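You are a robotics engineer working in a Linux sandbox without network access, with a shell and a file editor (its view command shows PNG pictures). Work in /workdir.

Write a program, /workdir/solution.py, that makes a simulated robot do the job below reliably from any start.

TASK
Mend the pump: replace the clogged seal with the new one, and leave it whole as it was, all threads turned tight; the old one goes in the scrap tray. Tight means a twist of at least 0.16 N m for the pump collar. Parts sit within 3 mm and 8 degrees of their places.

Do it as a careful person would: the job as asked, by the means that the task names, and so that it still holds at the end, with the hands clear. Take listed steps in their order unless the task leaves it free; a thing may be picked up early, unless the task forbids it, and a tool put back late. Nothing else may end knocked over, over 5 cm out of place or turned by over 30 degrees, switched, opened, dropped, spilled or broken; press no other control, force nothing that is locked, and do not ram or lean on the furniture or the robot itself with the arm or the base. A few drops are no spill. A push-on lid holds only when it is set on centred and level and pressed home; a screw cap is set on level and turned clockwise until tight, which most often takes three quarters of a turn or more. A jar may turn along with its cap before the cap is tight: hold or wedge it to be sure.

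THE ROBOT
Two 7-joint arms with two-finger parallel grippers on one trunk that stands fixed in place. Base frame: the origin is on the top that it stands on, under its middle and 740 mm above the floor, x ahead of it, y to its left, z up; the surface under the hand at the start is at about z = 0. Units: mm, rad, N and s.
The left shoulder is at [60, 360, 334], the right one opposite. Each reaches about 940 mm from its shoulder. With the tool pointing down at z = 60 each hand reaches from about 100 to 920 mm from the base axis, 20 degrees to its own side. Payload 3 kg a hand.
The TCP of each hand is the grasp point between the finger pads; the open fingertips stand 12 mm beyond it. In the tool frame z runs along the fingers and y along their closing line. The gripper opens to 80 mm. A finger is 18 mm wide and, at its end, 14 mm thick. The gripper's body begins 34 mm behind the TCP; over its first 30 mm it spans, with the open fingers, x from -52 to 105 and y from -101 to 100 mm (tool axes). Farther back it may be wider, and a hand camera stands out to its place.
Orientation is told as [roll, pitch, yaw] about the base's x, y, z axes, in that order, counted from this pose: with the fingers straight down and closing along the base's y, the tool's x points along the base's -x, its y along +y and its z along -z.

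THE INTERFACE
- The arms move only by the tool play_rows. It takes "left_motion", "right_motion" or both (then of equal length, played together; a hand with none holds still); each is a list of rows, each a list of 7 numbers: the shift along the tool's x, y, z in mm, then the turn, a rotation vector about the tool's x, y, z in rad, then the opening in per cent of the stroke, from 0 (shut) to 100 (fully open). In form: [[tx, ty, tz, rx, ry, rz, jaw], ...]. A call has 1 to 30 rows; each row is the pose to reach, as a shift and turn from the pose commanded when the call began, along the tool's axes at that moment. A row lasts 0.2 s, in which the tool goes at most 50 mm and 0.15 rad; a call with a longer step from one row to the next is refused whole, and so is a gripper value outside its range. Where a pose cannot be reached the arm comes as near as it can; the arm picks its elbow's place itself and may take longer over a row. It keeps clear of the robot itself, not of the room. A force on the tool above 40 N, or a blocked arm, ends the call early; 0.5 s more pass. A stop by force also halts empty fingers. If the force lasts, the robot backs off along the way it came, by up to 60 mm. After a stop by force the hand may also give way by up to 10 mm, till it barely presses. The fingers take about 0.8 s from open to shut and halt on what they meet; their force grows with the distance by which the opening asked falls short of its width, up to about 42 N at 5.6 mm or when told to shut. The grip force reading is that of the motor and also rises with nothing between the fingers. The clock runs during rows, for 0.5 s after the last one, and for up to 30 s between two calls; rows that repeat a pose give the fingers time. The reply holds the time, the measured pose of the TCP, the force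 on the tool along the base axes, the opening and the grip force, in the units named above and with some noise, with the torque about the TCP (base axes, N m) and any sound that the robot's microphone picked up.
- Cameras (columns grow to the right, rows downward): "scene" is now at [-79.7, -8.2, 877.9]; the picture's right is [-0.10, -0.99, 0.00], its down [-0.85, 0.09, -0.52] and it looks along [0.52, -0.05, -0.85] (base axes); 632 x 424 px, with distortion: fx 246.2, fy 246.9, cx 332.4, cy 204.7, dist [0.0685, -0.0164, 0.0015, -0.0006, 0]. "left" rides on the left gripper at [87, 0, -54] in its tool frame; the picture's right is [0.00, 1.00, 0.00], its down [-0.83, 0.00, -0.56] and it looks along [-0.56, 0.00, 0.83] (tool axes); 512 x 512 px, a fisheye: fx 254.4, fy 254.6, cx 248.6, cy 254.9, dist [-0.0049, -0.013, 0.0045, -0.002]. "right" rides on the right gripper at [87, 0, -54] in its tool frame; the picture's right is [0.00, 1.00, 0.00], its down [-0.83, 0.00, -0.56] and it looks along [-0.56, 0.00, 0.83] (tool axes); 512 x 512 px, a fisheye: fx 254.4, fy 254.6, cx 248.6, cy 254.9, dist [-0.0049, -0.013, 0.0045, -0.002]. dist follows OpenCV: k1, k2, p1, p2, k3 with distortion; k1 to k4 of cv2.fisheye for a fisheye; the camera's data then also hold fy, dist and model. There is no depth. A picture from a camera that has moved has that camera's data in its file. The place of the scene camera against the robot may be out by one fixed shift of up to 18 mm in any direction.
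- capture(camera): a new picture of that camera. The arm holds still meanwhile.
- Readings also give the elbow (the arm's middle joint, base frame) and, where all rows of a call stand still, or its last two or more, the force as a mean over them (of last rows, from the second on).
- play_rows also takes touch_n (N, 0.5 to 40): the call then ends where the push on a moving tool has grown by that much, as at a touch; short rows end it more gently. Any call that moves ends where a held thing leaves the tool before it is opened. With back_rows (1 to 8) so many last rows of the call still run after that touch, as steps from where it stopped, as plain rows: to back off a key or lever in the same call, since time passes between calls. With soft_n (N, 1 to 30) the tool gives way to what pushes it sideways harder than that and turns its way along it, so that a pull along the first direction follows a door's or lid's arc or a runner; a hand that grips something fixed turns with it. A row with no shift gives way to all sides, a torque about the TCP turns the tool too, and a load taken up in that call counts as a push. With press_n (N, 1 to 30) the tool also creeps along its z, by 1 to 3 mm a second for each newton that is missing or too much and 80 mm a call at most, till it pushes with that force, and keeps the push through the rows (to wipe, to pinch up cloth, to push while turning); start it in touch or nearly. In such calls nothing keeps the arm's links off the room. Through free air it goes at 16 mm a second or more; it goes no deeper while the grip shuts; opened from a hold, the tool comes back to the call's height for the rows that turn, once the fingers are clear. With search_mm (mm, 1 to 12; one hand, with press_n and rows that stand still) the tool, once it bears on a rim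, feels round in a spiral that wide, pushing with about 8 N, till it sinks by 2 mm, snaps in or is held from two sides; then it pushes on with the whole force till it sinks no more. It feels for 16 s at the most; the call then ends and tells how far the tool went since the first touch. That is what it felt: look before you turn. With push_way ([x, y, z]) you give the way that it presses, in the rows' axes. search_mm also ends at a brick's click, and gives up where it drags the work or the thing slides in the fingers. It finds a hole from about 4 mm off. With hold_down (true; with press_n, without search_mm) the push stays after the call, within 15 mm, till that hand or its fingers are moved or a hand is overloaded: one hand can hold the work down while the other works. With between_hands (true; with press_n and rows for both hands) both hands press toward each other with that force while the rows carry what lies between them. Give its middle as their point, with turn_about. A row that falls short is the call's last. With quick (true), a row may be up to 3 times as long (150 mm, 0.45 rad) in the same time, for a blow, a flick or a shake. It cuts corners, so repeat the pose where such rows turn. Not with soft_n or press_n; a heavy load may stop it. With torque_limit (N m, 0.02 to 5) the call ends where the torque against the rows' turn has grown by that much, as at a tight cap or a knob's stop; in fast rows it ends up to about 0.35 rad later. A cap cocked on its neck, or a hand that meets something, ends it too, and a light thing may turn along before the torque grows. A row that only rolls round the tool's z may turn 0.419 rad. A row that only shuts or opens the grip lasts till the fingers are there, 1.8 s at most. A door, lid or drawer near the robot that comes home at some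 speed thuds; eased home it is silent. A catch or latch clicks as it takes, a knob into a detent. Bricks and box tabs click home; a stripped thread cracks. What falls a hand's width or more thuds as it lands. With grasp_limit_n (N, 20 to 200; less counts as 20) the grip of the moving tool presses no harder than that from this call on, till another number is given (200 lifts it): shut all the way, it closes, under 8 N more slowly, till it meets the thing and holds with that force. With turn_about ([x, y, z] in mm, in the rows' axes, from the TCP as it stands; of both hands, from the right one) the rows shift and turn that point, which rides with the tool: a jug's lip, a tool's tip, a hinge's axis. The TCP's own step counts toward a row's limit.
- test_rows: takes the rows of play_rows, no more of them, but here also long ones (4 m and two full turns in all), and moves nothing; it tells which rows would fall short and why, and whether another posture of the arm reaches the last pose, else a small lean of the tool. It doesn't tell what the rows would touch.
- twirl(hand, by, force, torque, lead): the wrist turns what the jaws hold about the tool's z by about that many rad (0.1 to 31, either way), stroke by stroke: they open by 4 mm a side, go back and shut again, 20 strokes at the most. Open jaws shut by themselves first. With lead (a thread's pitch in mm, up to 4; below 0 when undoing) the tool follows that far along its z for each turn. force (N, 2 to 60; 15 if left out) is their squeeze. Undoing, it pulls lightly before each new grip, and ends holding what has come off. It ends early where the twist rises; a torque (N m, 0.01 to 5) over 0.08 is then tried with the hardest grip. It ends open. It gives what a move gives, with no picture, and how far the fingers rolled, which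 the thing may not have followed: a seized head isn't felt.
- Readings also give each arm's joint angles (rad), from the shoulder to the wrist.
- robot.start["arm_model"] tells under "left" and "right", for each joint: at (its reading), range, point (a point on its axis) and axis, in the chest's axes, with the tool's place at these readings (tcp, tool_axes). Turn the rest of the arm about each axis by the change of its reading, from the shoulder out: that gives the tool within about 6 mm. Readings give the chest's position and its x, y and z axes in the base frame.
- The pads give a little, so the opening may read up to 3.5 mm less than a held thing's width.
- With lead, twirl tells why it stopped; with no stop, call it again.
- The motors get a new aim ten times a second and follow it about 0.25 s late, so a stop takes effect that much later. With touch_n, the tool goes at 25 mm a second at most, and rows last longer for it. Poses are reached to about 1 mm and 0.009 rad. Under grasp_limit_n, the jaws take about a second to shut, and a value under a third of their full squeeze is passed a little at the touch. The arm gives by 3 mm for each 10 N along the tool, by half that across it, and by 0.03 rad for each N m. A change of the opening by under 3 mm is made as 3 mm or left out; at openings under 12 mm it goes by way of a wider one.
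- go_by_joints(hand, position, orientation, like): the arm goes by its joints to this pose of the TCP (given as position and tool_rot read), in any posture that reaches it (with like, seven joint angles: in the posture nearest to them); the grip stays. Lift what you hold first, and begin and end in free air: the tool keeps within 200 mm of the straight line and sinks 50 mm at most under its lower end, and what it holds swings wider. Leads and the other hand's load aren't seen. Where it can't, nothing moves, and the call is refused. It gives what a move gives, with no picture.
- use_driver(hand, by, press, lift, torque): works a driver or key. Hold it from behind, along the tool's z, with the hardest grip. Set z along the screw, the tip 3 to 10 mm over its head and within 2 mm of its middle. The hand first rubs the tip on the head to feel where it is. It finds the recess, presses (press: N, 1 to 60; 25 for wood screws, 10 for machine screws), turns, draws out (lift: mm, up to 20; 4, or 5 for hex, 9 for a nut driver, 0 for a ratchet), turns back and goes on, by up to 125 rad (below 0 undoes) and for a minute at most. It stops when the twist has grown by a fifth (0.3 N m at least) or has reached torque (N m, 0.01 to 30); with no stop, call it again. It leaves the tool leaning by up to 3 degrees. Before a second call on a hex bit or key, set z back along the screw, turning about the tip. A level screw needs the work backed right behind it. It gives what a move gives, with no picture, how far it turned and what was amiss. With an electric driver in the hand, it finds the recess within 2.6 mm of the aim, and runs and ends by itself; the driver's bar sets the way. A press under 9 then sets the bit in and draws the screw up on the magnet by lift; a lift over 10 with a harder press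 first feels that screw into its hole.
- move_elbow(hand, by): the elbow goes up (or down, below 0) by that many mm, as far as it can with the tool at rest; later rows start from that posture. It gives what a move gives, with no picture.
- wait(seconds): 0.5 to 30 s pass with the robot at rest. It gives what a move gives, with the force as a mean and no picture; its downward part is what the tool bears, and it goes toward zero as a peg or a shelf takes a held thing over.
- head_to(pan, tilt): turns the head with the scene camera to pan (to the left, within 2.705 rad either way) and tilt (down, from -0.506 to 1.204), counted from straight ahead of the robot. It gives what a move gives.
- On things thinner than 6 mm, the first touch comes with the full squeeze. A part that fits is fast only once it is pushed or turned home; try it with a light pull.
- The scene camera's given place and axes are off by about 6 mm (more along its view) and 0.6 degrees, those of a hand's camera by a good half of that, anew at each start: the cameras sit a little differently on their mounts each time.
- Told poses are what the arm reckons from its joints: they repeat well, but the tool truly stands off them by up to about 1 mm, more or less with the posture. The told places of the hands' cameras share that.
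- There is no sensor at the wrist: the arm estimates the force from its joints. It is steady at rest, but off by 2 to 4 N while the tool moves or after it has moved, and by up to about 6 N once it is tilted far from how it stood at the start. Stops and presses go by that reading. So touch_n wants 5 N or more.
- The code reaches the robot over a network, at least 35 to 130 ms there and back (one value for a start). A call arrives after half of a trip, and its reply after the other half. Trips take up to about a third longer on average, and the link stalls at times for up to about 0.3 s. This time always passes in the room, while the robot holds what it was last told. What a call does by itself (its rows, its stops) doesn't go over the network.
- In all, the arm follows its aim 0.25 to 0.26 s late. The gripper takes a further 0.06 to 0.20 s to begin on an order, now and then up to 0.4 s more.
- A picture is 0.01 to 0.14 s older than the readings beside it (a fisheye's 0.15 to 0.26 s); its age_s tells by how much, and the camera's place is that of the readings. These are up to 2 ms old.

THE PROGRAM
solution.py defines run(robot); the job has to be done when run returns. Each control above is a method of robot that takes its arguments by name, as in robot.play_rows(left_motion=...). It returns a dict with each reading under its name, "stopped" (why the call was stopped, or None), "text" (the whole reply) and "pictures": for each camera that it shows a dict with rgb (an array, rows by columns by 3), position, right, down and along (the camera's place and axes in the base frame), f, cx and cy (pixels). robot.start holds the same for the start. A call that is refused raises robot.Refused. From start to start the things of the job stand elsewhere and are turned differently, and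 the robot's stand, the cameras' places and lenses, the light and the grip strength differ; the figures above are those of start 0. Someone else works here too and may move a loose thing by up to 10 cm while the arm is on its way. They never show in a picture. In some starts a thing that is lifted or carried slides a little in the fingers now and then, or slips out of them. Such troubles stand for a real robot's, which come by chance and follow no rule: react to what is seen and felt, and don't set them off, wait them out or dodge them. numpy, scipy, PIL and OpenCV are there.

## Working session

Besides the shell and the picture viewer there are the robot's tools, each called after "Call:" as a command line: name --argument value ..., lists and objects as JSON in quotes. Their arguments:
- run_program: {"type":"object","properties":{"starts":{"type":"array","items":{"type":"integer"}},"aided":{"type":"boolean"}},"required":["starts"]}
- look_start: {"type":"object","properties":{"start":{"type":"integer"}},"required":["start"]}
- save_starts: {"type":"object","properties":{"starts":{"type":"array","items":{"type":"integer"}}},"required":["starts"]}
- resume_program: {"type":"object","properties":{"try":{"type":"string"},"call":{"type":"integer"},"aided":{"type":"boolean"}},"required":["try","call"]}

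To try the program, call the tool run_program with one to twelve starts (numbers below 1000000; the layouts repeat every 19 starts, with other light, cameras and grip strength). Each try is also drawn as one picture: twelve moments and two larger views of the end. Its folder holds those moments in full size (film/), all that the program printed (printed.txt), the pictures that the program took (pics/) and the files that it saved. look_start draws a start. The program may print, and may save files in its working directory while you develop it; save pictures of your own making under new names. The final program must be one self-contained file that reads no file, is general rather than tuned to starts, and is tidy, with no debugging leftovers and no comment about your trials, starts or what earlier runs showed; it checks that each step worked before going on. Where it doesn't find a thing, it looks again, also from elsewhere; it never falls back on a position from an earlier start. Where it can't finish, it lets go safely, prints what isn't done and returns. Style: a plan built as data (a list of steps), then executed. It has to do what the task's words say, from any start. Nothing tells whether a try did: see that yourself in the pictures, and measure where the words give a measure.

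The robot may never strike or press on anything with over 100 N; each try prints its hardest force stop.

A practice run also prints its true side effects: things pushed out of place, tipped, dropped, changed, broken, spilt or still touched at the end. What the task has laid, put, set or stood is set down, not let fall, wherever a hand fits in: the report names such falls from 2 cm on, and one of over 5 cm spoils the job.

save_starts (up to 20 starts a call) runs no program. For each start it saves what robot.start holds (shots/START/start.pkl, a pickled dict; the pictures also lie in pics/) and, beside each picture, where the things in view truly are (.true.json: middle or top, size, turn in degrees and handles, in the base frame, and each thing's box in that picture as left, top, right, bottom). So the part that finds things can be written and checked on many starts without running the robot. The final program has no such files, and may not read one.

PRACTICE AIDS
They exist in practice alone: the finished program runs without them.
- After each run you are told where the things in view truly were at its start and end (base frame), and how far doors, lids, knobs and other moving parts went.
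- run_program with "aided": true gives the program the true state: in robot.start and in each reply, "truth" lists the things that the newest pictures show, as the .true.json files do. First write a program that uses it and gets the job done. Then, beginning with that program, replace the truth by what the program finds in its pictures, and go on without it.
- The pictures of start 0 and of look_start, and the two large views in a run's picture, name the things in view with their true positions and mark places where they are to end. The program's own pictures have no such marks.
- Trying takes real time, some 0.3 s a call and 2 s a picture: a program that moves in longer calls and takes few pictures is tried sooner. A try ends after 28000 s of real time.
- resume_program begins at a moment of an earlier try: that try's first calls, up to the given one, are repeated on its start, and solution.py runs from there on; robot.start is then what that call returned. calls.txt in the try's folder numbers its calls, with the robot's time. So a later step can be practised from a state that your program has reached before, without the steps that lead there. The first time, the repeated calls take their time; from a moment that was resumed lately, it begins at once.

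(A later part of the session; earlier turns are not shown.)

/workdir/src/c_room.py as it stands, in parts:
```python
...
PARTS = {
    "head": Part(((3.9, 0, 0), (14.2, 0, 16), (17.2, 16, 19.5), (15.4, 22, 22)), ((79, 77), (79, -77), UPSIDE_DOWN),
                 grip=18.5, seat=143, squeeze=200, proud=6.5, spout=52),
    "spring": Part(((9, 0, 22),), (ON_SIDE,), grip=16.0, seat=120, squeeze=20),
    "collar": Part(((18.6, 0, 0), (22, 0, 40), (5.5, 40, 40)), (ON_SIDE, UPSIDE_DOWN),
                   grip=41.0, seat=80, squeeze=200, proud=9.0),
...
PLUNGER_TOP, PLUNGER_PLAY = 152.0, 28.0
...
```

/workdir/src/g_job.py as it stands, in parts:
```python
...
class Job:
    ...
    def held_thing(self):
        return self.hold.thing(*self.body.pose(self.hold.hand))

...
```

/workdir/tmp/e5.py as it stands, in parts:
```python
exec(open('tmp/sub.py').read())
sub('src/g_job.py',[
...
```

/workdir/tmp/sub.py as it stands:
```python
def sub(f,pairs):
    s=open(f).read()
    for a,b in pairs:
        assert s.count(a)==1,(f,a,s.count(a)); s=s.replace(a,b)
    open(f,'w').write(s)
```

```bash
cd /workdir; cat src/g_job.py
```

```text
# ------------------------------------------------------------------ the job

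PROBES = ((0, 0), (2, 0), (-2, 0), (0, 2), (0, -2))    # tried in turn where a part misses the plunger
SOCKET_SPARE = 1.5       # a head that rests higher than this stands on the plunger's tip, beside its socket
EMPTY = 11.0             # fingers that close farther than this hold no part
TWIST = 0.45             # N m; well over what counts as tight, as the reading is rough


class Job:
    """The skills that the plan is made of. Each can be begun again after trouble."""

    def __init__(self, robot):
        self.room = Room({"unseen": Thing(TALLEST * UP), "corner": Thing(np.array([490.0, 700, 0]))})
        self.planner = Planner(robot.start, self.room)
        self.body = Body(robot, self.planner)
        self.eyes = Eyes(self.body, self.room)
        self.things, self.hold = self.room.things, None
        self.lost = {"jug"}    # the things whose places are a guess

    # looking round

    def survey(self):
        body = self.body
        for hand in HANDS:
            body.rise_to(hand, 400, pace=35)
        body.rest(*sorted(HANDS, key=lambda hand: -abs(body.pose(hand)[0][1])))
        for hand in HANDS:
            self.eyes.calibrate(hand)
        self.eyes.survey()
        del self.things["unseen"]
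        jug = self.things["jug"]
        self.things["plunger"] = Thing(jug.place, None)    # its yaw will be the way that the spout pointed
        for name in ("old seal", "collar", "spring", "head"):
            self.things[name] = Thing(jug.place + PARTS[name].seat * UP, jug.yaw + math.pi)

    def find_pump(self):
        """Look at the pump from close by, and put right what the scene camera made of all places."""
        self.search("jug")
        self.eyes.correct(self.things["jug"].place - self.eyes.afar["jug"].place)
        self.things["corner"] = Thing(self.things["jug"].place + CORNER)

    def glance(self):
        moved = self.eyes.glance()
        if moved:
            raise Trouble(f"the {moved[0]} has been moved")

    def see(self, hand, name):
        """Look at a thing with a hand's camera and enter where it is; tell whether it shows."""
        view = self.eyes.close_view(hand, self.hold)
        if name == "jug" or self.things[name].site == "pump":
            return self.see_pump(view)
        found = self.eyes.tray(view) if name == "tray" else self.eyes.part(view, name, name in self.lost)
        if found:
            if name == "tray" or math.dist(found.place, self.things[name].place) < 45:    # else it wants a closer look
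                self.lost.discard(name)
            self.things[name] = found
        return bool(found)

    def see_pump(self, view):
        axis = self.eyes.pump(view, 30 if "jug" in self.lost else 5)
        if axis is None:
            return False
        self.lost.discard("jug")
        for name, thing in self.things.items():
            if name in ("jug", "plunger") or thing.site == "pump":
                thing.place = axis + thing.place[2] * UP
                if name == "head":
                    thing.yaw = sight(view, name, thing, 0).yaw
        return True

    def look_at(self, name, side):
        """Look from one of four sides at the place where a thing is thought to be; tell whether it shows."""
        body = self.body
        place = self.things[name].place + PLUNGER_TOP * UP * (name == "jug")
        stations = self.planner.lookouts(place, {hand: body.balls(hand) for hand in HANDS})
        if not stations:
            return False
        station = stations[side % len(stations)]
        body.rest(other(station.hand))
        body.approach(station)
        return self.see(station.hand, name)

    def search(self, name):
        """Look for a thing from all sides; a part may have rolled off, so also look where the table has changed."""
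        for side in range(4):
            guesses = []
            if name in PARTS:
                self.body.rest(*HANDS)
                guesses = [Thing(place) for place in self.eyes.changes(name)]
            self.eyes.glance()
            last = self.things[name]
            for guess in [last] + guesses:
                self.things[name] = guess
                seen = self.look_at(name, side)
                if seen and name in self.lost:
                    seen = self.look_at(name, side)
                if seen and name not in self.lost:
                    return
            self.things[name] = last
        self.eyes.mirages.clear()
        raise Trouble(f"the {name} is nowhere to be seen")

    def confirm(self, hand, name):
        """See a thing from where the hand is; only the pump, which is bolted down, may be hidden."""
        if not self.see(hand, name) and self.things[name].site != "pump":
            self.lost.add(name)
            raise Trouble(f"the {name} is not where it was")

    # holding

    def come_over(self, station, name):
        """Bring the open fingers round a part, by sight; the station moves with what is seen."""
        body, hand = self.body, station.hand
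        body.rest(other(hand))
        self.glance()
        body.jaws(hand, 80 if station.rake else PARTS[name].opening(self.things[name].fallen))
        body.approach(station)
        self.close_in(station, name)

    def close_in(self, station, name):
        body, hand = self.body, station.hand
        for _ in range(0 if station.rake else 3):    # a tight spot may be hidden from here
            before = replace(self.things[name])
            self.confirm(hand, name)
            thing = self.things[name]
            shift = math.dist(thing.place, before.place)
            turn = wrap(thing.yaw - before.yaw) if PARTS[name].spout or thing.on_side else 0.0
            if shift > 15 or abs(turn) > 15 * DEG or thing.lie != before.lie:
                raise Trouble(f"the {name} has been moved")
            turn = about_z(turn * thing.fallen)
            station.point, station.axes = thing.place + turn @ (station.point - before.place), turn @ station.axes
            body.approach(station)
            if shift < 4:
                break
        short = body.lower(hand, station.point[2], way_out=station.way_out) - station.point[2]
        if short > (5 if self.things[name].fallen or station.rake else 2.5):
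            raise Trouble(f"the fingers met something over the {name}")

    def close_on(self, hand, name):
        part, thing, body = PARTS[name], self.things[name], self.body
        body.jaws(hand, 0, grasp_limit_n=part.squeeze)
        width = body.width(hand)
        if not (width > EMPTY if thing.fallen else -4.5 < width - 2 * part.radius < 3):
            body.jaws(hand, part.opening(thing.fallen))
            if width < EMPTY:
                self.eyes.mirages.append(thing.place)
            if width < EMPTY or thing.site != "pump":
                self.things[name] = Thing(self.room.floor(thing.place))
                self.lost.add(name)
            raise Trouble(f"the fingers closed to {width:.0f} mm on the {name}")

    def take_up(self, hand, name):
        """From here on the part counts as being in the hand."""
        self.hold = Hold.of(name, self.things.pop(name), hand, *self.body.pose(hand))
        self.body.load[hand] = self.hold.balls()
        self.eyes.afar.pop(name, None)
        self.lost.discard(name)

    def held_thing(self):
        return self.hold.thing(*self.body.pose(self.hold.hand))

    def let_go(self):
        """Open the fingers; from here on the part counts as resting on what is under it."""
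        hold, part, thing, axis = self.hold, PARTS[self.hold.name], self.held_thing(), self.things["jug"].place
        on_plunger = math.dist(thing.place[:2], axis[:2]) < 8
        thing.place = axis + (part.seat + part.proud) * UP if on_plunger else self.room.floor(thing.place)
        self.things[hold.name] = thing
        self.hold, self.body.load[hold.hand] = None, np.empty((0, 4))
        self.body.jaws(hold.hand, part.opening(hold.fallen, spare=12))

    def slipped(self):
        hold = self.hold
        return self.body.width(hold.hand) < (EMPTY if hold.fallen else 2 * PARTS[hold.name].radius - 5)

    def check_hold(self):
        hold = self.hold
        if hold and self.slipped():
            self.lost.add(hold.name)
            self.let_go()
            raise Trouble(f"the {hold.name} slipped out of the fingers")

    def lift_out(self):
        """Lift the held part clear of the plunger or the table."""
        thing = self.held_thing()
        if thing.site == "pump":
            self.body.slide(self.hold.hand, max(CLEAR - thing.place[2], 10) * UP, pace=6)
        else:
            self.body.withdraw(self.hold.hand)
        self.check_hold()

    # taking and putting

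    def bring(self, name, goal):
        """Bring a part to the table, the tray or the pump; if need be, it is righted or taken anew on the way."""
        for _ in range(6):
            if self.hold is None:
                if name in self.lost and self.things[name].site != "pump":
                    self.search(name)
                if name not in self.lost and self.things[name].site == goal:
                    return
                self.pick(name, goal)
            self.put(goal)
        raise Trouble(f"the {name} does not get to the {goal}")

    def pick(self, name, goal):
        grasp = self.planner.grasp(name, goal, self.body.postures())
        if grasp is None and self.things[name].site != "pump":
            self.search(name)
            grasp = self.planner.rake(name, self.body.postures())
        if grasp is None:
            self.lost.add(name)
            raise Trouble(f"no hand gets at the {name}")
        self.come_over(grasp, name)
        self.close_on(grasp.hand, name)
        self.take_up(grasp.hand, name)
        self.lift_out()

    def carry(self, goal):
        """Take the held part over its goal, or else over a place on the table; return the station, and which it is."""
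        hold, body = self.hold, self.body
        self.check_hold()
        if goal in self.lost:
            self.search(goal)
        body.rest(other(hold.hand))
        self.eyes.glance()
        for goal in (goal, "table"):
            station = self.planner.boldly(partial(self.planner.set_down, hold, goal, body.joints(hold.hand)))
            if station:
                body.approach(station)
                self.check_hold()
                return station, goal
        raise Trouble(f"there is no place for the {hold.name}")

    def put(self, goal):
        body, hand, name, fallen = self.body, self.hold.hand, self.hold.name, self.hold.fallen
        station, goal = self.carry(goal)
        if goal != "pump":
            self.set_down(station, goal)
        elif not self.fit(station):
            self.put("table")
            return
        self.let_go()
        if goal == "pump" and name == "head":
            self.things[name].place[2] = PARTS[name].seat
        body.rise_to(hand, max(station.point[2] + HOVER, (CLEAR + 12) * (goal == "pump")))
        if goal == "table" and fallen:
            self.lost.add(name)
        elif goal != "tray":
            self.confirm(hand, name)

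    def set_down(self, station, goal):
        """Lower the held part until the table or the tray bears it."""
        if goal == "tray":
            before = self.things["tray"].place
            self.confirm(station.hand, "tray")
            shift = self.things["tray"].place - before
            if np.linalg.norm(shift) > 15:
                raise Trouble("the tray has been moved")
            station.point = station.point + shift
            self.body.approach(station)
        reached = self.body.lower(station.hand, station.point[2], overrun=6)
        self.check_hold()
        if reached > station.point[2] + PARTS[self.hold.name].overlap + 2:
            raise Trouble(f"something is in the way of the {self.hold.name}")

    def fit(self, station):
        """Thread the held part over the plunger, down to where it rests; tell whether it got there."""
        body, hand, part = self.body, station.hand, PARTS[self.hold.name]
        start, rests = PLUNGER_TOP + 12, part.seat + part.proud
        body.heard = ""
        body.slide(hand, (start - self.held_thing().place[2]) * UP)
        self.see(hand, "jug")
        point = self.things["jug"].place - station.axes @ self.hold.place
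        for probe in PROBES:
            body.approach(station, point + about_z(heading(station.axes)) @ [*probe, start])
            reached = body.lower(hand, point[2] + rests, overrun=3) - point[2]
            self.check_hold()
            if reached < rests + (SOCKET_SPARE if part.spout else part.overlap):
                if not part.spout or self.press_home(hand):
                    return True
                break
            body.rise_to(hand, point[2] + start, pace=6)
        self.lift_out()
        return False

    def press_home(self, hand):
        """Press the head down; tell whether it snapped on."""
        body = self.body
        for _ in range(12):
            if "snap" in body.heard or body.lift_force(hand) > 33:
                break
            body.slide(hand, -2 * UP, pace=1, stay=2)
        body.slide(hand, 0.3 * max(body.lift_force(hand) - 3, 0) * UP, pace=2, stay=1)
        return "snap" in body.heard

    # the head and the collar

    def pull_head(self):
        """One hand pulls the head off the plunger, while the other holds the jug down."""
        if self.hold or "head" in self.lost:
            return
        body, pair = self.body, self.planner.boldly(self.planner.pulls)
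        if pair is None:
            raise Trouble("the hands find no room to pull the head off")
        puller, holder = pair
        hand, helper, jug = puller.hand, holder.hand, self.things["jug"].place
        body.rest(helper, hand)
        self.glance()
        body.jaws(helper, 0)
        body.approach(holder)
        body.jaws(hand, PARTS["head"].opening())
        body.approach(puller)
        self.close_in(puller, "head")
        self.close_on(hand, "head")
        if self.things["plunger"].yaw is None:
            self.things["plunger"].yaw = self.things["head"].yaw
        self.take_up(hand, "head")
        off, body.heard = False, ""
        try:
            body.slide(hand, PLUNGER_PLAY * UP, pace=3, touch_n=7)
            shoulder = holder.point + self.things["jug"].place - jug
            body.slide(helper, shoulder + 14 * UP - body.pose(helper)[0], pace=8, touch_n=8)
            body.lower(helper, shoulder[2] - 3, overrun=12)
            off = any(self.tug(hand, helper, push) for push in (22, 30) if not self.slipped())
            if off:
                body.slide(hand, 8 * UP, pace=3, touch_n=7)
            body.slide(helper, 20 * UP, pace=6)
            body.slide(helper, 20 * UP - 40 * holder.axes[:, 2])
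        finally:
            if not off:
                if not self.slipped():
                    body.lower(hand, puller.point[2])
                self.let_go()
                self.things["head"].place[2] = PARTS["head"].seat
        if not off:
            raise Trouble("the head does not come off")

    def tug(self, hand, helper, push):
        """Pull upward, no harder than the jug is held down; tell whether the head came off."""
        body = self.body
        body.play(helper, np.zeros((8, 3)), press_n=push, hold_down=True, push_way=(-body.pose(helper)[1][2]).tolist())
        for _ in range(16):
            if "pop" in body.heard or body.lift_force(hand) < -push - 5 or self.slipped():
                break
            if self.held_thing().place[2] > PARTS["head"].seat + PLUNGER_PLAY + 9:    # it is free, or the jug follows it
                return body.lift_force(hand) > -9 and body.lift_force(helper) > push / 2
            body.slide(hand, 2.5 * UP, pace=1.25, stay=2)
        return "pop" in body.heard

    def over_collar(self):
        """Bring the fingers round the collar, where a hand can turn it far; return that station."""
        stations = self.planner.boldly(lambda: [station for station in map(self.planner.strokes, HANDS) if station])
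        if not stations:
            raise Trouble("no hand can turn the collar")
        station = min(stations, key=lambda station: station.cost)
        station.point = self.things["collar"].place + PARTS["collar"].grip * UP
        self.come_over(station, "collar")
        return station

    def unscrew(self):
        """Turn the collar anticlockwise, stroke by stroke, until it follows a light pull."""
        if self.hold or self.things["collar"].site != "pump":
            return
        body, part, station = self.body, PARTS["collar"], self.over_collar()
        hand, collar, top = station.hand, self.things["collar"], part.seat + part.proud
        for _ in range(math.ceil(5 * math.tau / station.sweep)):
            self.close_on(hand, "collar")
            angle, _ = body.spin(hand, station.sweep, min(station.sweep * LEAD, top + 1 - collar.place[2]))
            collar.place[2] = min(collar.place[2] + angle * LEAD, top + 1)
            if collar.place[2] > top - 1:
                height = body.pose(hand)[0][2]
                if body.slide(hand, 7 * UP, pace=1, stay=2, touch_n=6) and body.lift_force(hand) > -5:
                    collar.place[2] = body.pose(hand)[0][2] - part.grip
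                    self.take_up(hand, "collar")
                    self.lift_out()
                    return
                body.slide(hand, (height - body.pose(hand)[0][2]) * UP, pace=2)
            body.jaws(hand, part.opening(spare=10))
            body.spin(hand, -angle, pace=0.4)
        raise Trouble("the collar does not come off")

    def tighten(self):
        """Turn the collar clockwise until it has stood the twist three times running, at the foot of its thread."""
        self.bring("collar", "pump")
        body, part, station = self.body, PARTS["collar"], self.over_collar()
        hand, collar, angle, stalls = station.hand, self.things["collar"], -station.sweep, 0
        body.slide(hand, -UP)
        for stroke in range(6 + math.ceil(4 * math.tau / station.sweep)):
            body.spin(hand, -angle, pace=0.4)
            self.close_on(hand, "collar")
            if stroke == 0:
                body.slide(hand, -1.5 * UP)
            sweep, pace = (0.5, 0.02) if stalls else (station.sweep, 0.14)
            sink = np.clip(body.pose(hand)[0][2] - part.seat - part.grip + 1, 0, sweep * LEAD)
            angle, free = body.spin(hand, -sweep, -sink, pace, torque_limit=TWIST)
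            collar.place[2] = max(collar.place[2] + angle * LEAD, part.seat)
            body.jaws(hand, part.opening(spare=10))
            stalls = 0 if free else stalls + 1
            if stalls == 3:
                break
        body.rise_to(hand, CLEAR + 16)
        if stalls < 3:
            raise Trouble("the collar does not get tight")
        if collar.place[2] > part.seat + 2:
            self.unscrew()
            self.put("table")
            raise Trouble("the collar jammed on its thread")
        collar.place[2] = part.seat

    # the end

    def check_spout(self):
        """The head may have turned in the fingers; if so, pull it off and press it on anew."""
        def askew():
            return abs(wrap(self.things["head"].yaw - self.things["plunger"].yaw)) > 4.5 * DEG

        self.bring("head", "pump")
        if askew():
            self.search("jug")
        if askew():
            self.pull_head()
            raise Trouble("the spout did not point as before")

    def clear_hands(self):
        self.eyes.glance()
        self.body.rest(*HANDS)

    def back_off(self):
        """After trouble, open the fingers that carry nothing and go back up into free air."""
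        with suppress(Trouble):
            self.check_hold()
        for hand in HANDS:
            with suppress(Trouble):
                carrying = self.hold and self.hold.hand == hand
                if not carrying and self.body.opening[hand] < self.body.width(hand) - 5:
                    self.body.jaws(hand, min(self.body.width(hand) + 12, 80))
                self.body.withdraw(hand)

    def give_up(self):
        """Set down what is held, on the table or else on what is under it, and take the hands clear."""
        if self.hold:
            with suppress(Trouble):
                self.put("table")
        if self.hold:
            with suppress(Trouble):
                self.body.lower(self.hold.hand, PARTS[self.hold.name].grip)
            self.let_go()
        self.back_off()
        with suppress(Trouble):
            self.clear_hands()


PLAN = [
    ("look over the table", Job.survey),
    ("find the pump", Job.find_pump),
    ("pull the head off", Job.pull_head),
    ("set the head aside", Job.bring, "head", "table"),
    ("set the spring aside", Job.bring, "spring", "table"),
    ("unscrew the collar", Job.unscrew),
    ("set the collar aside", Job.bring, "collar", "table"),
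    ("put the clogged seal in the scrap tray", Job.bring, "old seal", "tray"),
    ("fit the new seal", Job.bring, "new seal", "pump"),
    ("set the collar on", Job.bring, "collar", "pump"),
    ("turn the collar tight", Job.tighten),
    ("put the spring back", Job.bring, "spring", "pump"),
    ("press the head on", Job.bring, "head", "pump"),
    ("check the spout", Job.check_spout),
    ("take the hands clear", Job.clear_hands),
]
ATTEMPTS = 6


def carry_out(job, title, skill, *arguments):
    """Do one step of the plan, beginning it anew after trouble; tell whether it got done."""
    for _ in range(ATTEMPTS):
        try:
            skill(job, *arguments)
            print(f"{title}: done")
            return True
        except (Trouble, job.body.robot.Refused) as trouble:
            print(f"{title}: {trouble}")
            job.back_off()
    return False


def run(robot):
    job = Job(robot)
    for index, step in enumerate(PLAN):
        if not carry_out(job, *step):
            job.give_up()
            print("Not done:", "; ".join(title for title, *_ in PLAN[index:]))
            return
    print("The pump is mended.")
```

```bash
cd /workdir; cp -r src tmp/src_ctx11; python3 - <<'E'
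exec(open('tmp/sub.py').read())
sub('src/g_job.py',[("""            if self.held_thing().place[2] > PARTS["head"].seat + PLUNGER_PLAY + 9:    # it is free, or the jug follows it
""","""            if self.held_thing().place[2] > PARTS["head"].seat + PLUNGER_PLAY + 11:    # it is free, or the jug follows
""")])
E
./mk.sh; awk 'length>120' solution.py; cat src/a_head.py src/b_arm.py src/c_room.py
```

```text
2000 solution.py
"""Mend the pump: take it apart, scrap the clogged seal, fit the new one and rebuild it.

Lengths are in mm, angles in rad and forces in N; places are in the robot's base frame.
"""
import itertools
import math
from contextlib import suppress
from dataclasses import dataclass, field, replace
from functools import cached_property, partial
from operator import itemgetter

import cv2
import numpy as np
from scipy.spatial.transform import Rotation

HANDS = ("left", "right")
UP = np.array([0.0, 0.0, 1.0])
DEG = math.pi / 180


class Trouble(Exception):
    """A step did not work; the text says how."""


# ------------------------------------------------------------------ geometry

def unit(v):
    v = np.asarray(v, float)
    return v / np.linalg.norm(v, axis=-1, keepdims=True)


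def wrap(angle):
    return (angle + math.pi) % math.tau - math.pi


def turned(vector):
    return Rotation.from_rotvec(vector).as_matrix()


def about_z(angle):
    return turned(np.multiply.outer(angle, UP))


def heading(axes):
    """The way that the first of the axes points, seen from above."""
    return math.atan2(axes[1, 0], axes[0, 0])


def facing(yaw, pitch=0.0, roll=0.0):
    """Tool axes with the camera toward yaw; pitch lowers the camera, roll slants the closing line."""
    angles = np.stack(np.broadcast_arrays(pitch, roll, yaw), -1)
    return Rotation.from_euler("yxz", angles).as_matrix() * [1, -1, -1]


def combinations(*values):
    return np.array(list(itertools.product(*values)), float).T


def box_distance(points, middle, half, yaw=0.0, rounding=0.0):
    x, y, z = np.moveaxis(np.abs((points - middle) @ about_z(yaw)) - half + rounding, -1, 0)
    outside = np.sqrt(np.maximum(x, 0) ** 2 + np.maximum(y, 0) ** 2 + np.maximum(z, 0) ** 2)
    return outside + np.minimum(np.maximum(np.maximum(x, y), z), 0) - rounding


def rod_distance(points, start, end, radius):
    way = np.subtract(end, start)
    share = np.clip((points - start) @ way / (way @ way), 0, 1)
    return np.linalg.norm(points - start - share[..., None] * way, axis=-1) - radius


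def column_distance(points, place, radius, top):
    side = np.hypot(points[..., 0] - place[0], points[..., 1] - place[1]) - radius
    above = points[..., 2] - top
    return np.hypot(np.maximum(side, 0), np.maximum(above, 0)) + np.minimum(np.maximum(side, above), 0)


def gaps(balls, others):
    """Least gap between each set of balls (x, y, z, radius) and each of the other sets."""
    flat = others.reshape(-1, 4).astype(np.float32)
    least = []
    for chunk in np.array_split(balls.astype(np.float32), 1 + len(balls) * len(others) // 400):
        own = chunk.reshape(-1, 4)
        square = (own[:, :3] ** 2).sum(1)[:, None] + (flat[:, :3] ** 2).sum(1) - 2 * own[:, :3] @ flat[:, :3].T
        gap = np.sqrt(np.maximum(square, 0)) - own[:, 3:] - flat[:, 3]
        least.append(gap.reshape(len(chunk), balls.shape[1], len(others), others.shape[1]).min((1, 3)))
    return np.concatenate(least)


# ------------------------------------------------------------------ the arms

GRIPPER = np.array(
    [(x, y, z, 20) for x in (-11, 11) for y in np.linspace(-83, 83, 7) for z in (-53, -86)]
    + [(-37, y, z, 16) for y in (-6, 6) for z in (-57, -70)]
    + [(48, 0, -76, 12), (68, 0, -72, 13), (88, 0, -62, 20), (97, 0, -67, 20)]
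    + [(0, y, -137, 33) for y in (-62, 62)], float)
FINGER = np.array([(0, 7, 3, 9), (0, 11, -10, 11), (0, 16, -24, 12)], float)
JOINT_SPARE = np.array([0.15, 0.15, 0.15, 0.07, 0.15, 0.12, 0.15])


def gripper_balls(*openings):
    """The gripper as balls in the tool's axes; the fingers come last, once for each opening."""
    fingers = np.vstack([FINGER + [0, opening / 2, 0, 0] for opening in openings])
    return np.vstack([GRIPPER, fingers, fingers * [1, -1, 1, 1]])


def posed(balls, position, axes):
    """Balls given in the tool's axes, for each of the tool's poses."""
    middles = balls[:, :3] @ axes.swapaxes(-1, -2) + position[:, None]
    return np.concatenate([middles, np.broadcast_to(balls[:, 3:], middles.shape[:2] + (1,))], -1)


class Arm:
    """Kinematics and outline of one arm; the methods take a batch of postures."""

    def __init__(self, model, chest):
        self.at, self.range = np.array(model["at"]), np.array(model["range"])
        self.point, self.axis = np.array(model["point"]) + chest, unit(model["axis"])
        self.tcp = np.array(model["tcp"]) + chest
        self.axes = Rotation.from_matrix(np.array(model["tool_axes"]).T).as_matrix()
        self.crosses = [np.cross(np.eye(3), axis) for axis in self.axis]
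        self.shoulder, upper, elbow, wrist = self.point[1:5]
        self.side = np.sign(self.shoulder[1])
        upper = unit(upper - self.shoulder)
        fore = self.axis[4] * np.sign(self.axis[4] @ (wrist - elbow))
        inward, tool = -self.side * self.axis[5], self.axes[:, 2]
        rods = [
            (1, self.shoulder, -230 * UP, -60 * UP, 62, 4),
            (2, self.shoulder, -72 * self.axis[1], 72 * self.axis[1], 60, 3),
            (2, self.shoulder, 70 * upper, 230 * upper, 60, 4),
            (3, elbow, -62 * self.axis[3], 62 * self.axis[3], 58, 3),
            (4, wrist, -330 * fore, -210 * fore, 58, 3),
            (5, wrist, 55 * inward - 170 * fore, 75 * inward - 110 * fore, 36, 2),
            (5, wrist, 85 * inward - 60 * fore, 85 * inward, 42, 2),
            (6, wrist, 45 * inward, 0 * inward, 52, 2),
            (6, self.tcp, -259 * tool, -259 * tool, 42, 1),
            (6, self.tcp, -217 * tool, -140 * tool, 48, 3)]
        self.link = np.array([rod[0] for rod in rods for _ in range(rod[-1])])
        self.middle = np.vstack([at + np.linspace(a, b, n) for _, at, a, b, _, n in rods])
        self.radius = np.array([radius for *_, radius, n in rods for _ in range(n)], float)

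    def frames(self, q):
        axes, origins = np.empty((len(q), 8, 3, 3)), np.zeros((len(q), 8, 3))
        axes[:, 0] = np.eye(3)
        for i, cross in enumerate(self.crosses):
            angle = (q[:, i] - self.at[i])[:, None, None]
            axes[:, i + 1] = axes[:, i] @ (np.eye(3) + np.sin(angle) * cross + (1 - np.cos(angle)) * (cross @ cross))
            origins[:, i + 1] = origins[:, i] + (axes[:, i] - axes[:, i + 1]) @ self.point[i]
        return axes, origins

    def tool(self, q):
        axes, origins = self.frames(q)
        return axes[:, 7] @ self.tcp + origins[:, 7], axes[:, 7] @ self.axes

    def balls(self, q, hand):
        """The outline of the arm, followed by the given balls that ride on its tool."""
        axes, origins = self.frames(q)
        middles = np.einsum("nkij,kj->nki", axes[:, self.link], self.middle) + origins[:, self.link]
        arm = np.concatenate([middles, np.broadcast_to(self.radius[:, None], middles.shape[:2] + (1,))], -1)
        return np.concatenate([arm, posed(hand, axes[:, 7] @ self.tcp + origins[:, 7], axes[:, 7] @ self.axes)], 1)

    def spare(self, q):
        """How far the joints stay from the limits that are kept to."""
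        return (np.minimum(q - self.range[:, 0], self.range[:, 1] - q) - JOINT_SPARE).min(-1)

    def solve(self, position, axes, q, rounds=8, keep=None):
        """Move the postures q to the poses by the least joint motion; tell which got there.

        With keep, the joints stay that much inside the limits that are kept to.
        """
        q, error = np.array(q, float), np.full(len(q), np.inf)
        position, axes = np.broadcast_to(position, (len(q), 3)), np.broadcast_to(axes, (len(q), 3, 3))
        inside = JOINT_SPARE + (-np.inf if keep is None else keep)
        low, high = self.range[:, 0] + inside, self.range[:, 1] - inside
        busy = np.arange(len(q))
        for _ in range(rounds):
            links, origins = self.frames(q[busy])
            tcp = links[:, 7] @ self.tcp + origins[:, 7]
            twist = Rotation.from_matrix(axes[busy] @ (links[:, 7] @ self.axes).swapaxes(1, 2)).as_rotvec()
            miss = np.hstack([(position[busy] - tcp) / 300, twist])
            error[busy] = np.abs(miss).max(1)
            ways = np.einsum("nkij,kj->nki", links[:, :7], self.axis)
            points = np.einsum("nkij,kj->nki", links[:, :7], self.point) + origins[:, :7]
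            jacobian = np.concatenate([np.cross(ways, tcp[:, None] - points) / 300, ways], 2)
            for _ in range(1 if keep is None else 2):
                square = jacobian.swapaxes(1, 2) @ jacobian + 3e-4 * np.eye(6)
                step = (jacobian @ np.linalg.solve(square, miss[..., None]))[..., 0]
                jacobian[((q[busy] <= low) & (step < 0)) | ((q[busy] >= high) & (step > 0))] = 0
            step *= 0.45 / np.maximum(np.abs(step).max(1, keepdims=True), 0.45)
            q[busy] = np.clip(q[busy] + step, low, high)
            busy = busy[error[busy] > 1e-3]
            if not len(busy):
                break
        return q, error < 2e-3

    def postures(self, position, axes, random):
        """One posture for each pose, sought from a random elbow and wrist."""
        n = len(axes)
        wrist = position - 207 * axes[:, :, 2] - self.shoulder
        heading = -self.side * np.arctan2(wrist[:, 1], wrist[:, 0])
        swing = random.normal(0, 0.6, n)
        roll = np.where(random.random(n) < 0.6, random.normal(0, 0.6, n), random.uniform(-2.6, 2.6, n))
        q = np.column_stack([heading + swing, random.normal(0, 0.3, n), -swing, np.full(n, 2.6),
                             roll, 0.9 - 0.25 * np.abs(roll), np.zeros(n)])
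        left = self.tool(q)[1].swapaxes(1, 2) @ axes
        spin = np.arctan2(left[:, 1, 0] - left[:, 0, 1], left[:, 0, 0] + left[:, 1, 1])
        centre = self.range[6].mean()
        q[:, 6] = centre + wrap(spin * (self.axis[6] @ self.axes[:, 2]) - centre + random.normal(0, 0.3, n))
        return self.solve(position, axes, q, rounds=30, keep=0.06)

    def follow(self, q, shift, spin=0.0, steps=4):
        """The postures along a straight shift and a turn about the vertical, and where they are sound."""
        position, axes = self.tool(q)
        path, sound = [q], [np.ones(len(q), bool)]
        for share in np.linspace(0, 1, steps + 1)[1:]:
            q, there = self.solve(position + share * shift, about_z(share * spin) @ axes, q)
            sound.append(sound[-1] & there & (self.spare(q) > 0) & (np.abs(q - path[-1]).max(1) < 0.8))
            path.append(q)
        return np.stack(path, 1), np.stack(sound, 1)


# ------------------------------------------------------------------ the things

UPRIGHT, ON_SIDE, UPSIDE_DOWN = (0, 0), (90, 0), (180, 90)    # degrees of tilt, and of twist about the own axis


@dataclass(frozen=True)
class Part:
    """A round part of the pump; its heights count from its underside."""
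    rings: tuple         # (radius, from, to) of each cylinder that it is made of, and of circles on its ends
    lies: tuple          # the ways in which it can rest when it is not upright
    grip: float          # height of the TCP in a grasp
    seat: float          # height of its underside over the table when it is in the pump
    squeeze: float
    proud: float = 0.0   # how much higher it rests there before it is pressed or turned home
    spout: float = 0.0   # how far a spout stands out from the axis

    @property
    def radius(self):
        return max(ring[0] for ring in self.rings)

    @property
    def height(self):
        return self.rings[-1][2]

    @property
    def lopsided(self):
        """How far from the axis the middle of its length is, with the spout."""
        return max(self.spout - self.radius, 0) / 2

    @property
    def overlap(self):
        """How far it can slide down in the fingers before it leaves them."""
        return self.height - self.grip + 12

    def opening(self, fallen=False, spare=16):
        """How far the fingers open for it; one that has fallen may lie between them any way round."""
        span = max(math.hypot(2 * self.radius, self.height), self.radius + self.spout) if fallen else 2 * self.radius
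        return min(span + spare, 80)

    def balls(self, foot, axes):
        """The part as balls, with the middle of its underside at foot."""
        balls = [(0, 0, self.height / 2, math.hypot(self.radius, self.height / 2))]
        if self.spout:
            balls += [(self.spout - back, 0, self.grip, 9) for back in (20, 6)]
        return posed(np.array(balls, float), foot[None], axes[None])[0]

    def depth(self, axes):
        """How far it reaches down from its middle when it is turned to these axes."""
        across, up = np.hypot(axes[..., 0, 2:], axes[..., 1, 2:]), axes[..., 2, 2:]
        rims = [radius * across + (self.height / 2 - end) * up for radius, *ends in self.rings for end in ends]
        return np.max(rims, 0)

    def foot(self, place, axes):
        """Where the middle of its underside is when it rests on a place, turned to these axes."""
        return place + self.depth(axes) * UP - self.height / 2 * axes[..., 2]


SEAL = Part(((5.3, 0, 0), (8.5, 0, 6), (13, 6, 16), (5.3, 16, 16)), ((50, 0), ON_SIDE, UPSIDE_DOWN),
            grip=20.0, seat=101, squeeze=20)
PARTS = {
    "head": Part(((3.9, 0, 0), (14.2, 0, 16), (17.2, 16, 19.5), (15.4, 22, 22)), ((79, 77), (79, -77), UPSIDE_DOWN),
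                 grip=18.5, seat=143, squeeze=200, proud=6.5, spout=52),
    "spring": Part(((9, 0, 22),), (ON_SIDE,), grip=16.0, seat=120, squeeze=20),
    "collar": Part(((18.6, 0, 0), (22, 0, 40), (5.5, 40, 40)), (ON_SIDE, UPSIDE_DOWN),
                   grip=41.0, seat=80, squeeze=200, proud=9.0),
    "old seal": SEAL,
    "new seal": SEAL,
}
BARREL = ((17.5, 91, 92.5), (12, 92.5, 107), (9.5, 107, 107),    # flange, tube and bore
          (5, 100, 143), (2.8, 152, 152))                        # plunger and its tip
JUG_HALF = np.array([55, 55, 36.0])
TRAY_HALF, TRAY_FLOOR = np.array([55, 45, 12.5]), 4.0
LEAFLET_WIDTH, LEAFLET_DEPTH, LEAFLET_LENGTH, LEAFLET_LEAN = 420.0, 193.0, 306.0, 30 * DEG
PLUNGER_TOP, PLUNGER_PLAY = 152.0, 28.0
TALLEST = 280.0          # nothing on the table reaches higher
CLEAR = PLUNGER_TOP + 22  # from this height on, fingers and parts may travel over the pump
CORNER = (450, 790, 0)   # where the bench's back panel meets the wall, from the jug, which is bolted down
BERTHS = {"leaflet": 16, "corner": 15, "robot": 14, "tray": 6, "plunger": 0}    # 4 for the other things
LEAD = 3.0 / math.tau    # how far the collar's thread rises for each rad


@dataclass
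class Thing:
    place: np.ndarray    # the middle of what it rests on
    yaw: float = 0.0
    lie: tuple = UPRIGHT  # a part that has fallen tilts toward its yaw

    @property
    def axes(self):
        return about_z(self.yaw) @ Rotation.from_euler("YZ", self.lie, degrees=True).as_matrix()

    @property
    def fallen(self):
        return self.lie != UPRIGHT

    @property
    def on_side(self):
        return self.lie not in (UPRIGHT, UPSIDE_DOWN)

    @property
    def site(self):
        """What a part stands on."""
        return ("table", "tray", "jug", "pump")[np.searchsorted((2, 50, 76), self.place[2])]


def robot_distance(points):
    """Distance from the camera post and the feet of the arms."""
    side = np.abs(points * [0, 1, 0]) + points * [1, 0, 1]
    return np.min([box_distance(side, (0, 0, 92), (66, 24, 9)), box_distance(side, (0, 0, 40), (38, 33, 44)),
                   column_distance(side, (0, 0), 49, 37), rod_distance(side, (-8, 0, 100), (-160, 0, 820), 17),
                   rod_distance(side, (-160, 0, 850), (-110, 0, 860), 76),
                   box_distance(side, (20, 360, 0), (111, 91, 18), rounding=11),
                   column_distance(side, (60, 360), 92, 143),
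                   box_distance(side, (20, 360, 0), (106, 74, 106), rounding=41)], 0)


@dataclass
class Room:
    """What stands where, and how much room that leaves."""
    things: dict = field(default_factory=dict)
    caution: float = 1.0    # the share of their berths that the things are given

    def without(self, name):
        return Room({key: thing for key, thing in self.things.items() if key != name}, self.caution)

    def floor(self, place):
        """The place on the table, in the tray or on the jug that lies under the given one."""
        place = place * [1, 1, 0]
        if self.distances("jug", place + JUG_HALF * UP) < 0:
            return place + 2 * JUG_HALF * UP
        return place + TRAY_FLOOR * UP * (self.distances("tray", place + TRAY_HALF * UP) < -6)

    def spare(self, points):
        """Distance of the points from each thing, less the berth that it is given."""
        return {name: self.distances(name, points) - self.caution * BERTHS.get(name, 4)
                for name in (*self.things, "robot")}

    def distances(self, name, points):
        if name == "robot":
            return robot_distance(points)
        place, yaw = self.things[name].place, self.things[name].yaw
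        if name == "jug":
            body = box_distance(points, place + JUG_HALF * UP, JUG_HALF, yaw, 10)
            frame = box_distance(points, place, (64, 64, 18), yaw)
            tabs = box_distance(points, place, (14, 84, 6), yaw)
            return np.min([body, frame, tabs, column_distance(points, place, 30, 78)], 0)
        if name == "plunger":
            return np.minimum(column_distance(points, place, 22, 120), column_distance(points, place, 5, PLUNGER_TOP))
        if name == "tray":
            return box_distance(points, place + TRAY_HALF * UP, TRAY_HALF, yaw)
        if name == "leaflet":
            points = (points - place) @ about_z(yaw) + [LEAFLET_DEPTH / 2, 0, 0]
            half = np.array([6, LEAFLET_WIDTH, LEAFLET_LENGTH]) / 2
            board = box_distance(points @ turned([0, LEAFLET_LEAN, 0]), half * [1, 0, 1], half)
            foot = box_distance(points, (LEAFLET_DEPTH / 2, 0, 0), (LEAFLET_DEPTH / 2, LEAFLET_WIDTH / 2, 0))
            return np.minimum(board, foot + 12)    # the flat foot needs hardly any berth
        if name == "corner":
            return (place - points)[..., :2].min(-1)
        if name == "unseen":
            return points[..., 2] - place[2]
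        part, axes = PARTS[name], self.things[name].axes
        points = (points - place - part.depth(axes) * UP) @ axes
        distance = column_distance(np.abs(points), (0, 0), part.radius, part.height / 2)
        if part.spout:
            distance = np.minimum(distance, rod_distance(points, 6 * UP, (part.spout - 5, 0, 6), 7))
        return distance

    def slack(self, balls, touch=(), loose=0):
        """Room to spare between each set of balls and each thing; the last `loose` balls may meet those in touch."""
        points, radii = balls[..., :3], balls[..., 3]
        spare = dict(self.spare(points), table=points[..., 2] - 2)
        for name in set(touch) & set(spare):
            spare[name][:, balls.shape[1] - loose:] = np.inf
        return np.column_stack([(distance - radii).min(1) for distance in spare.values()])
```

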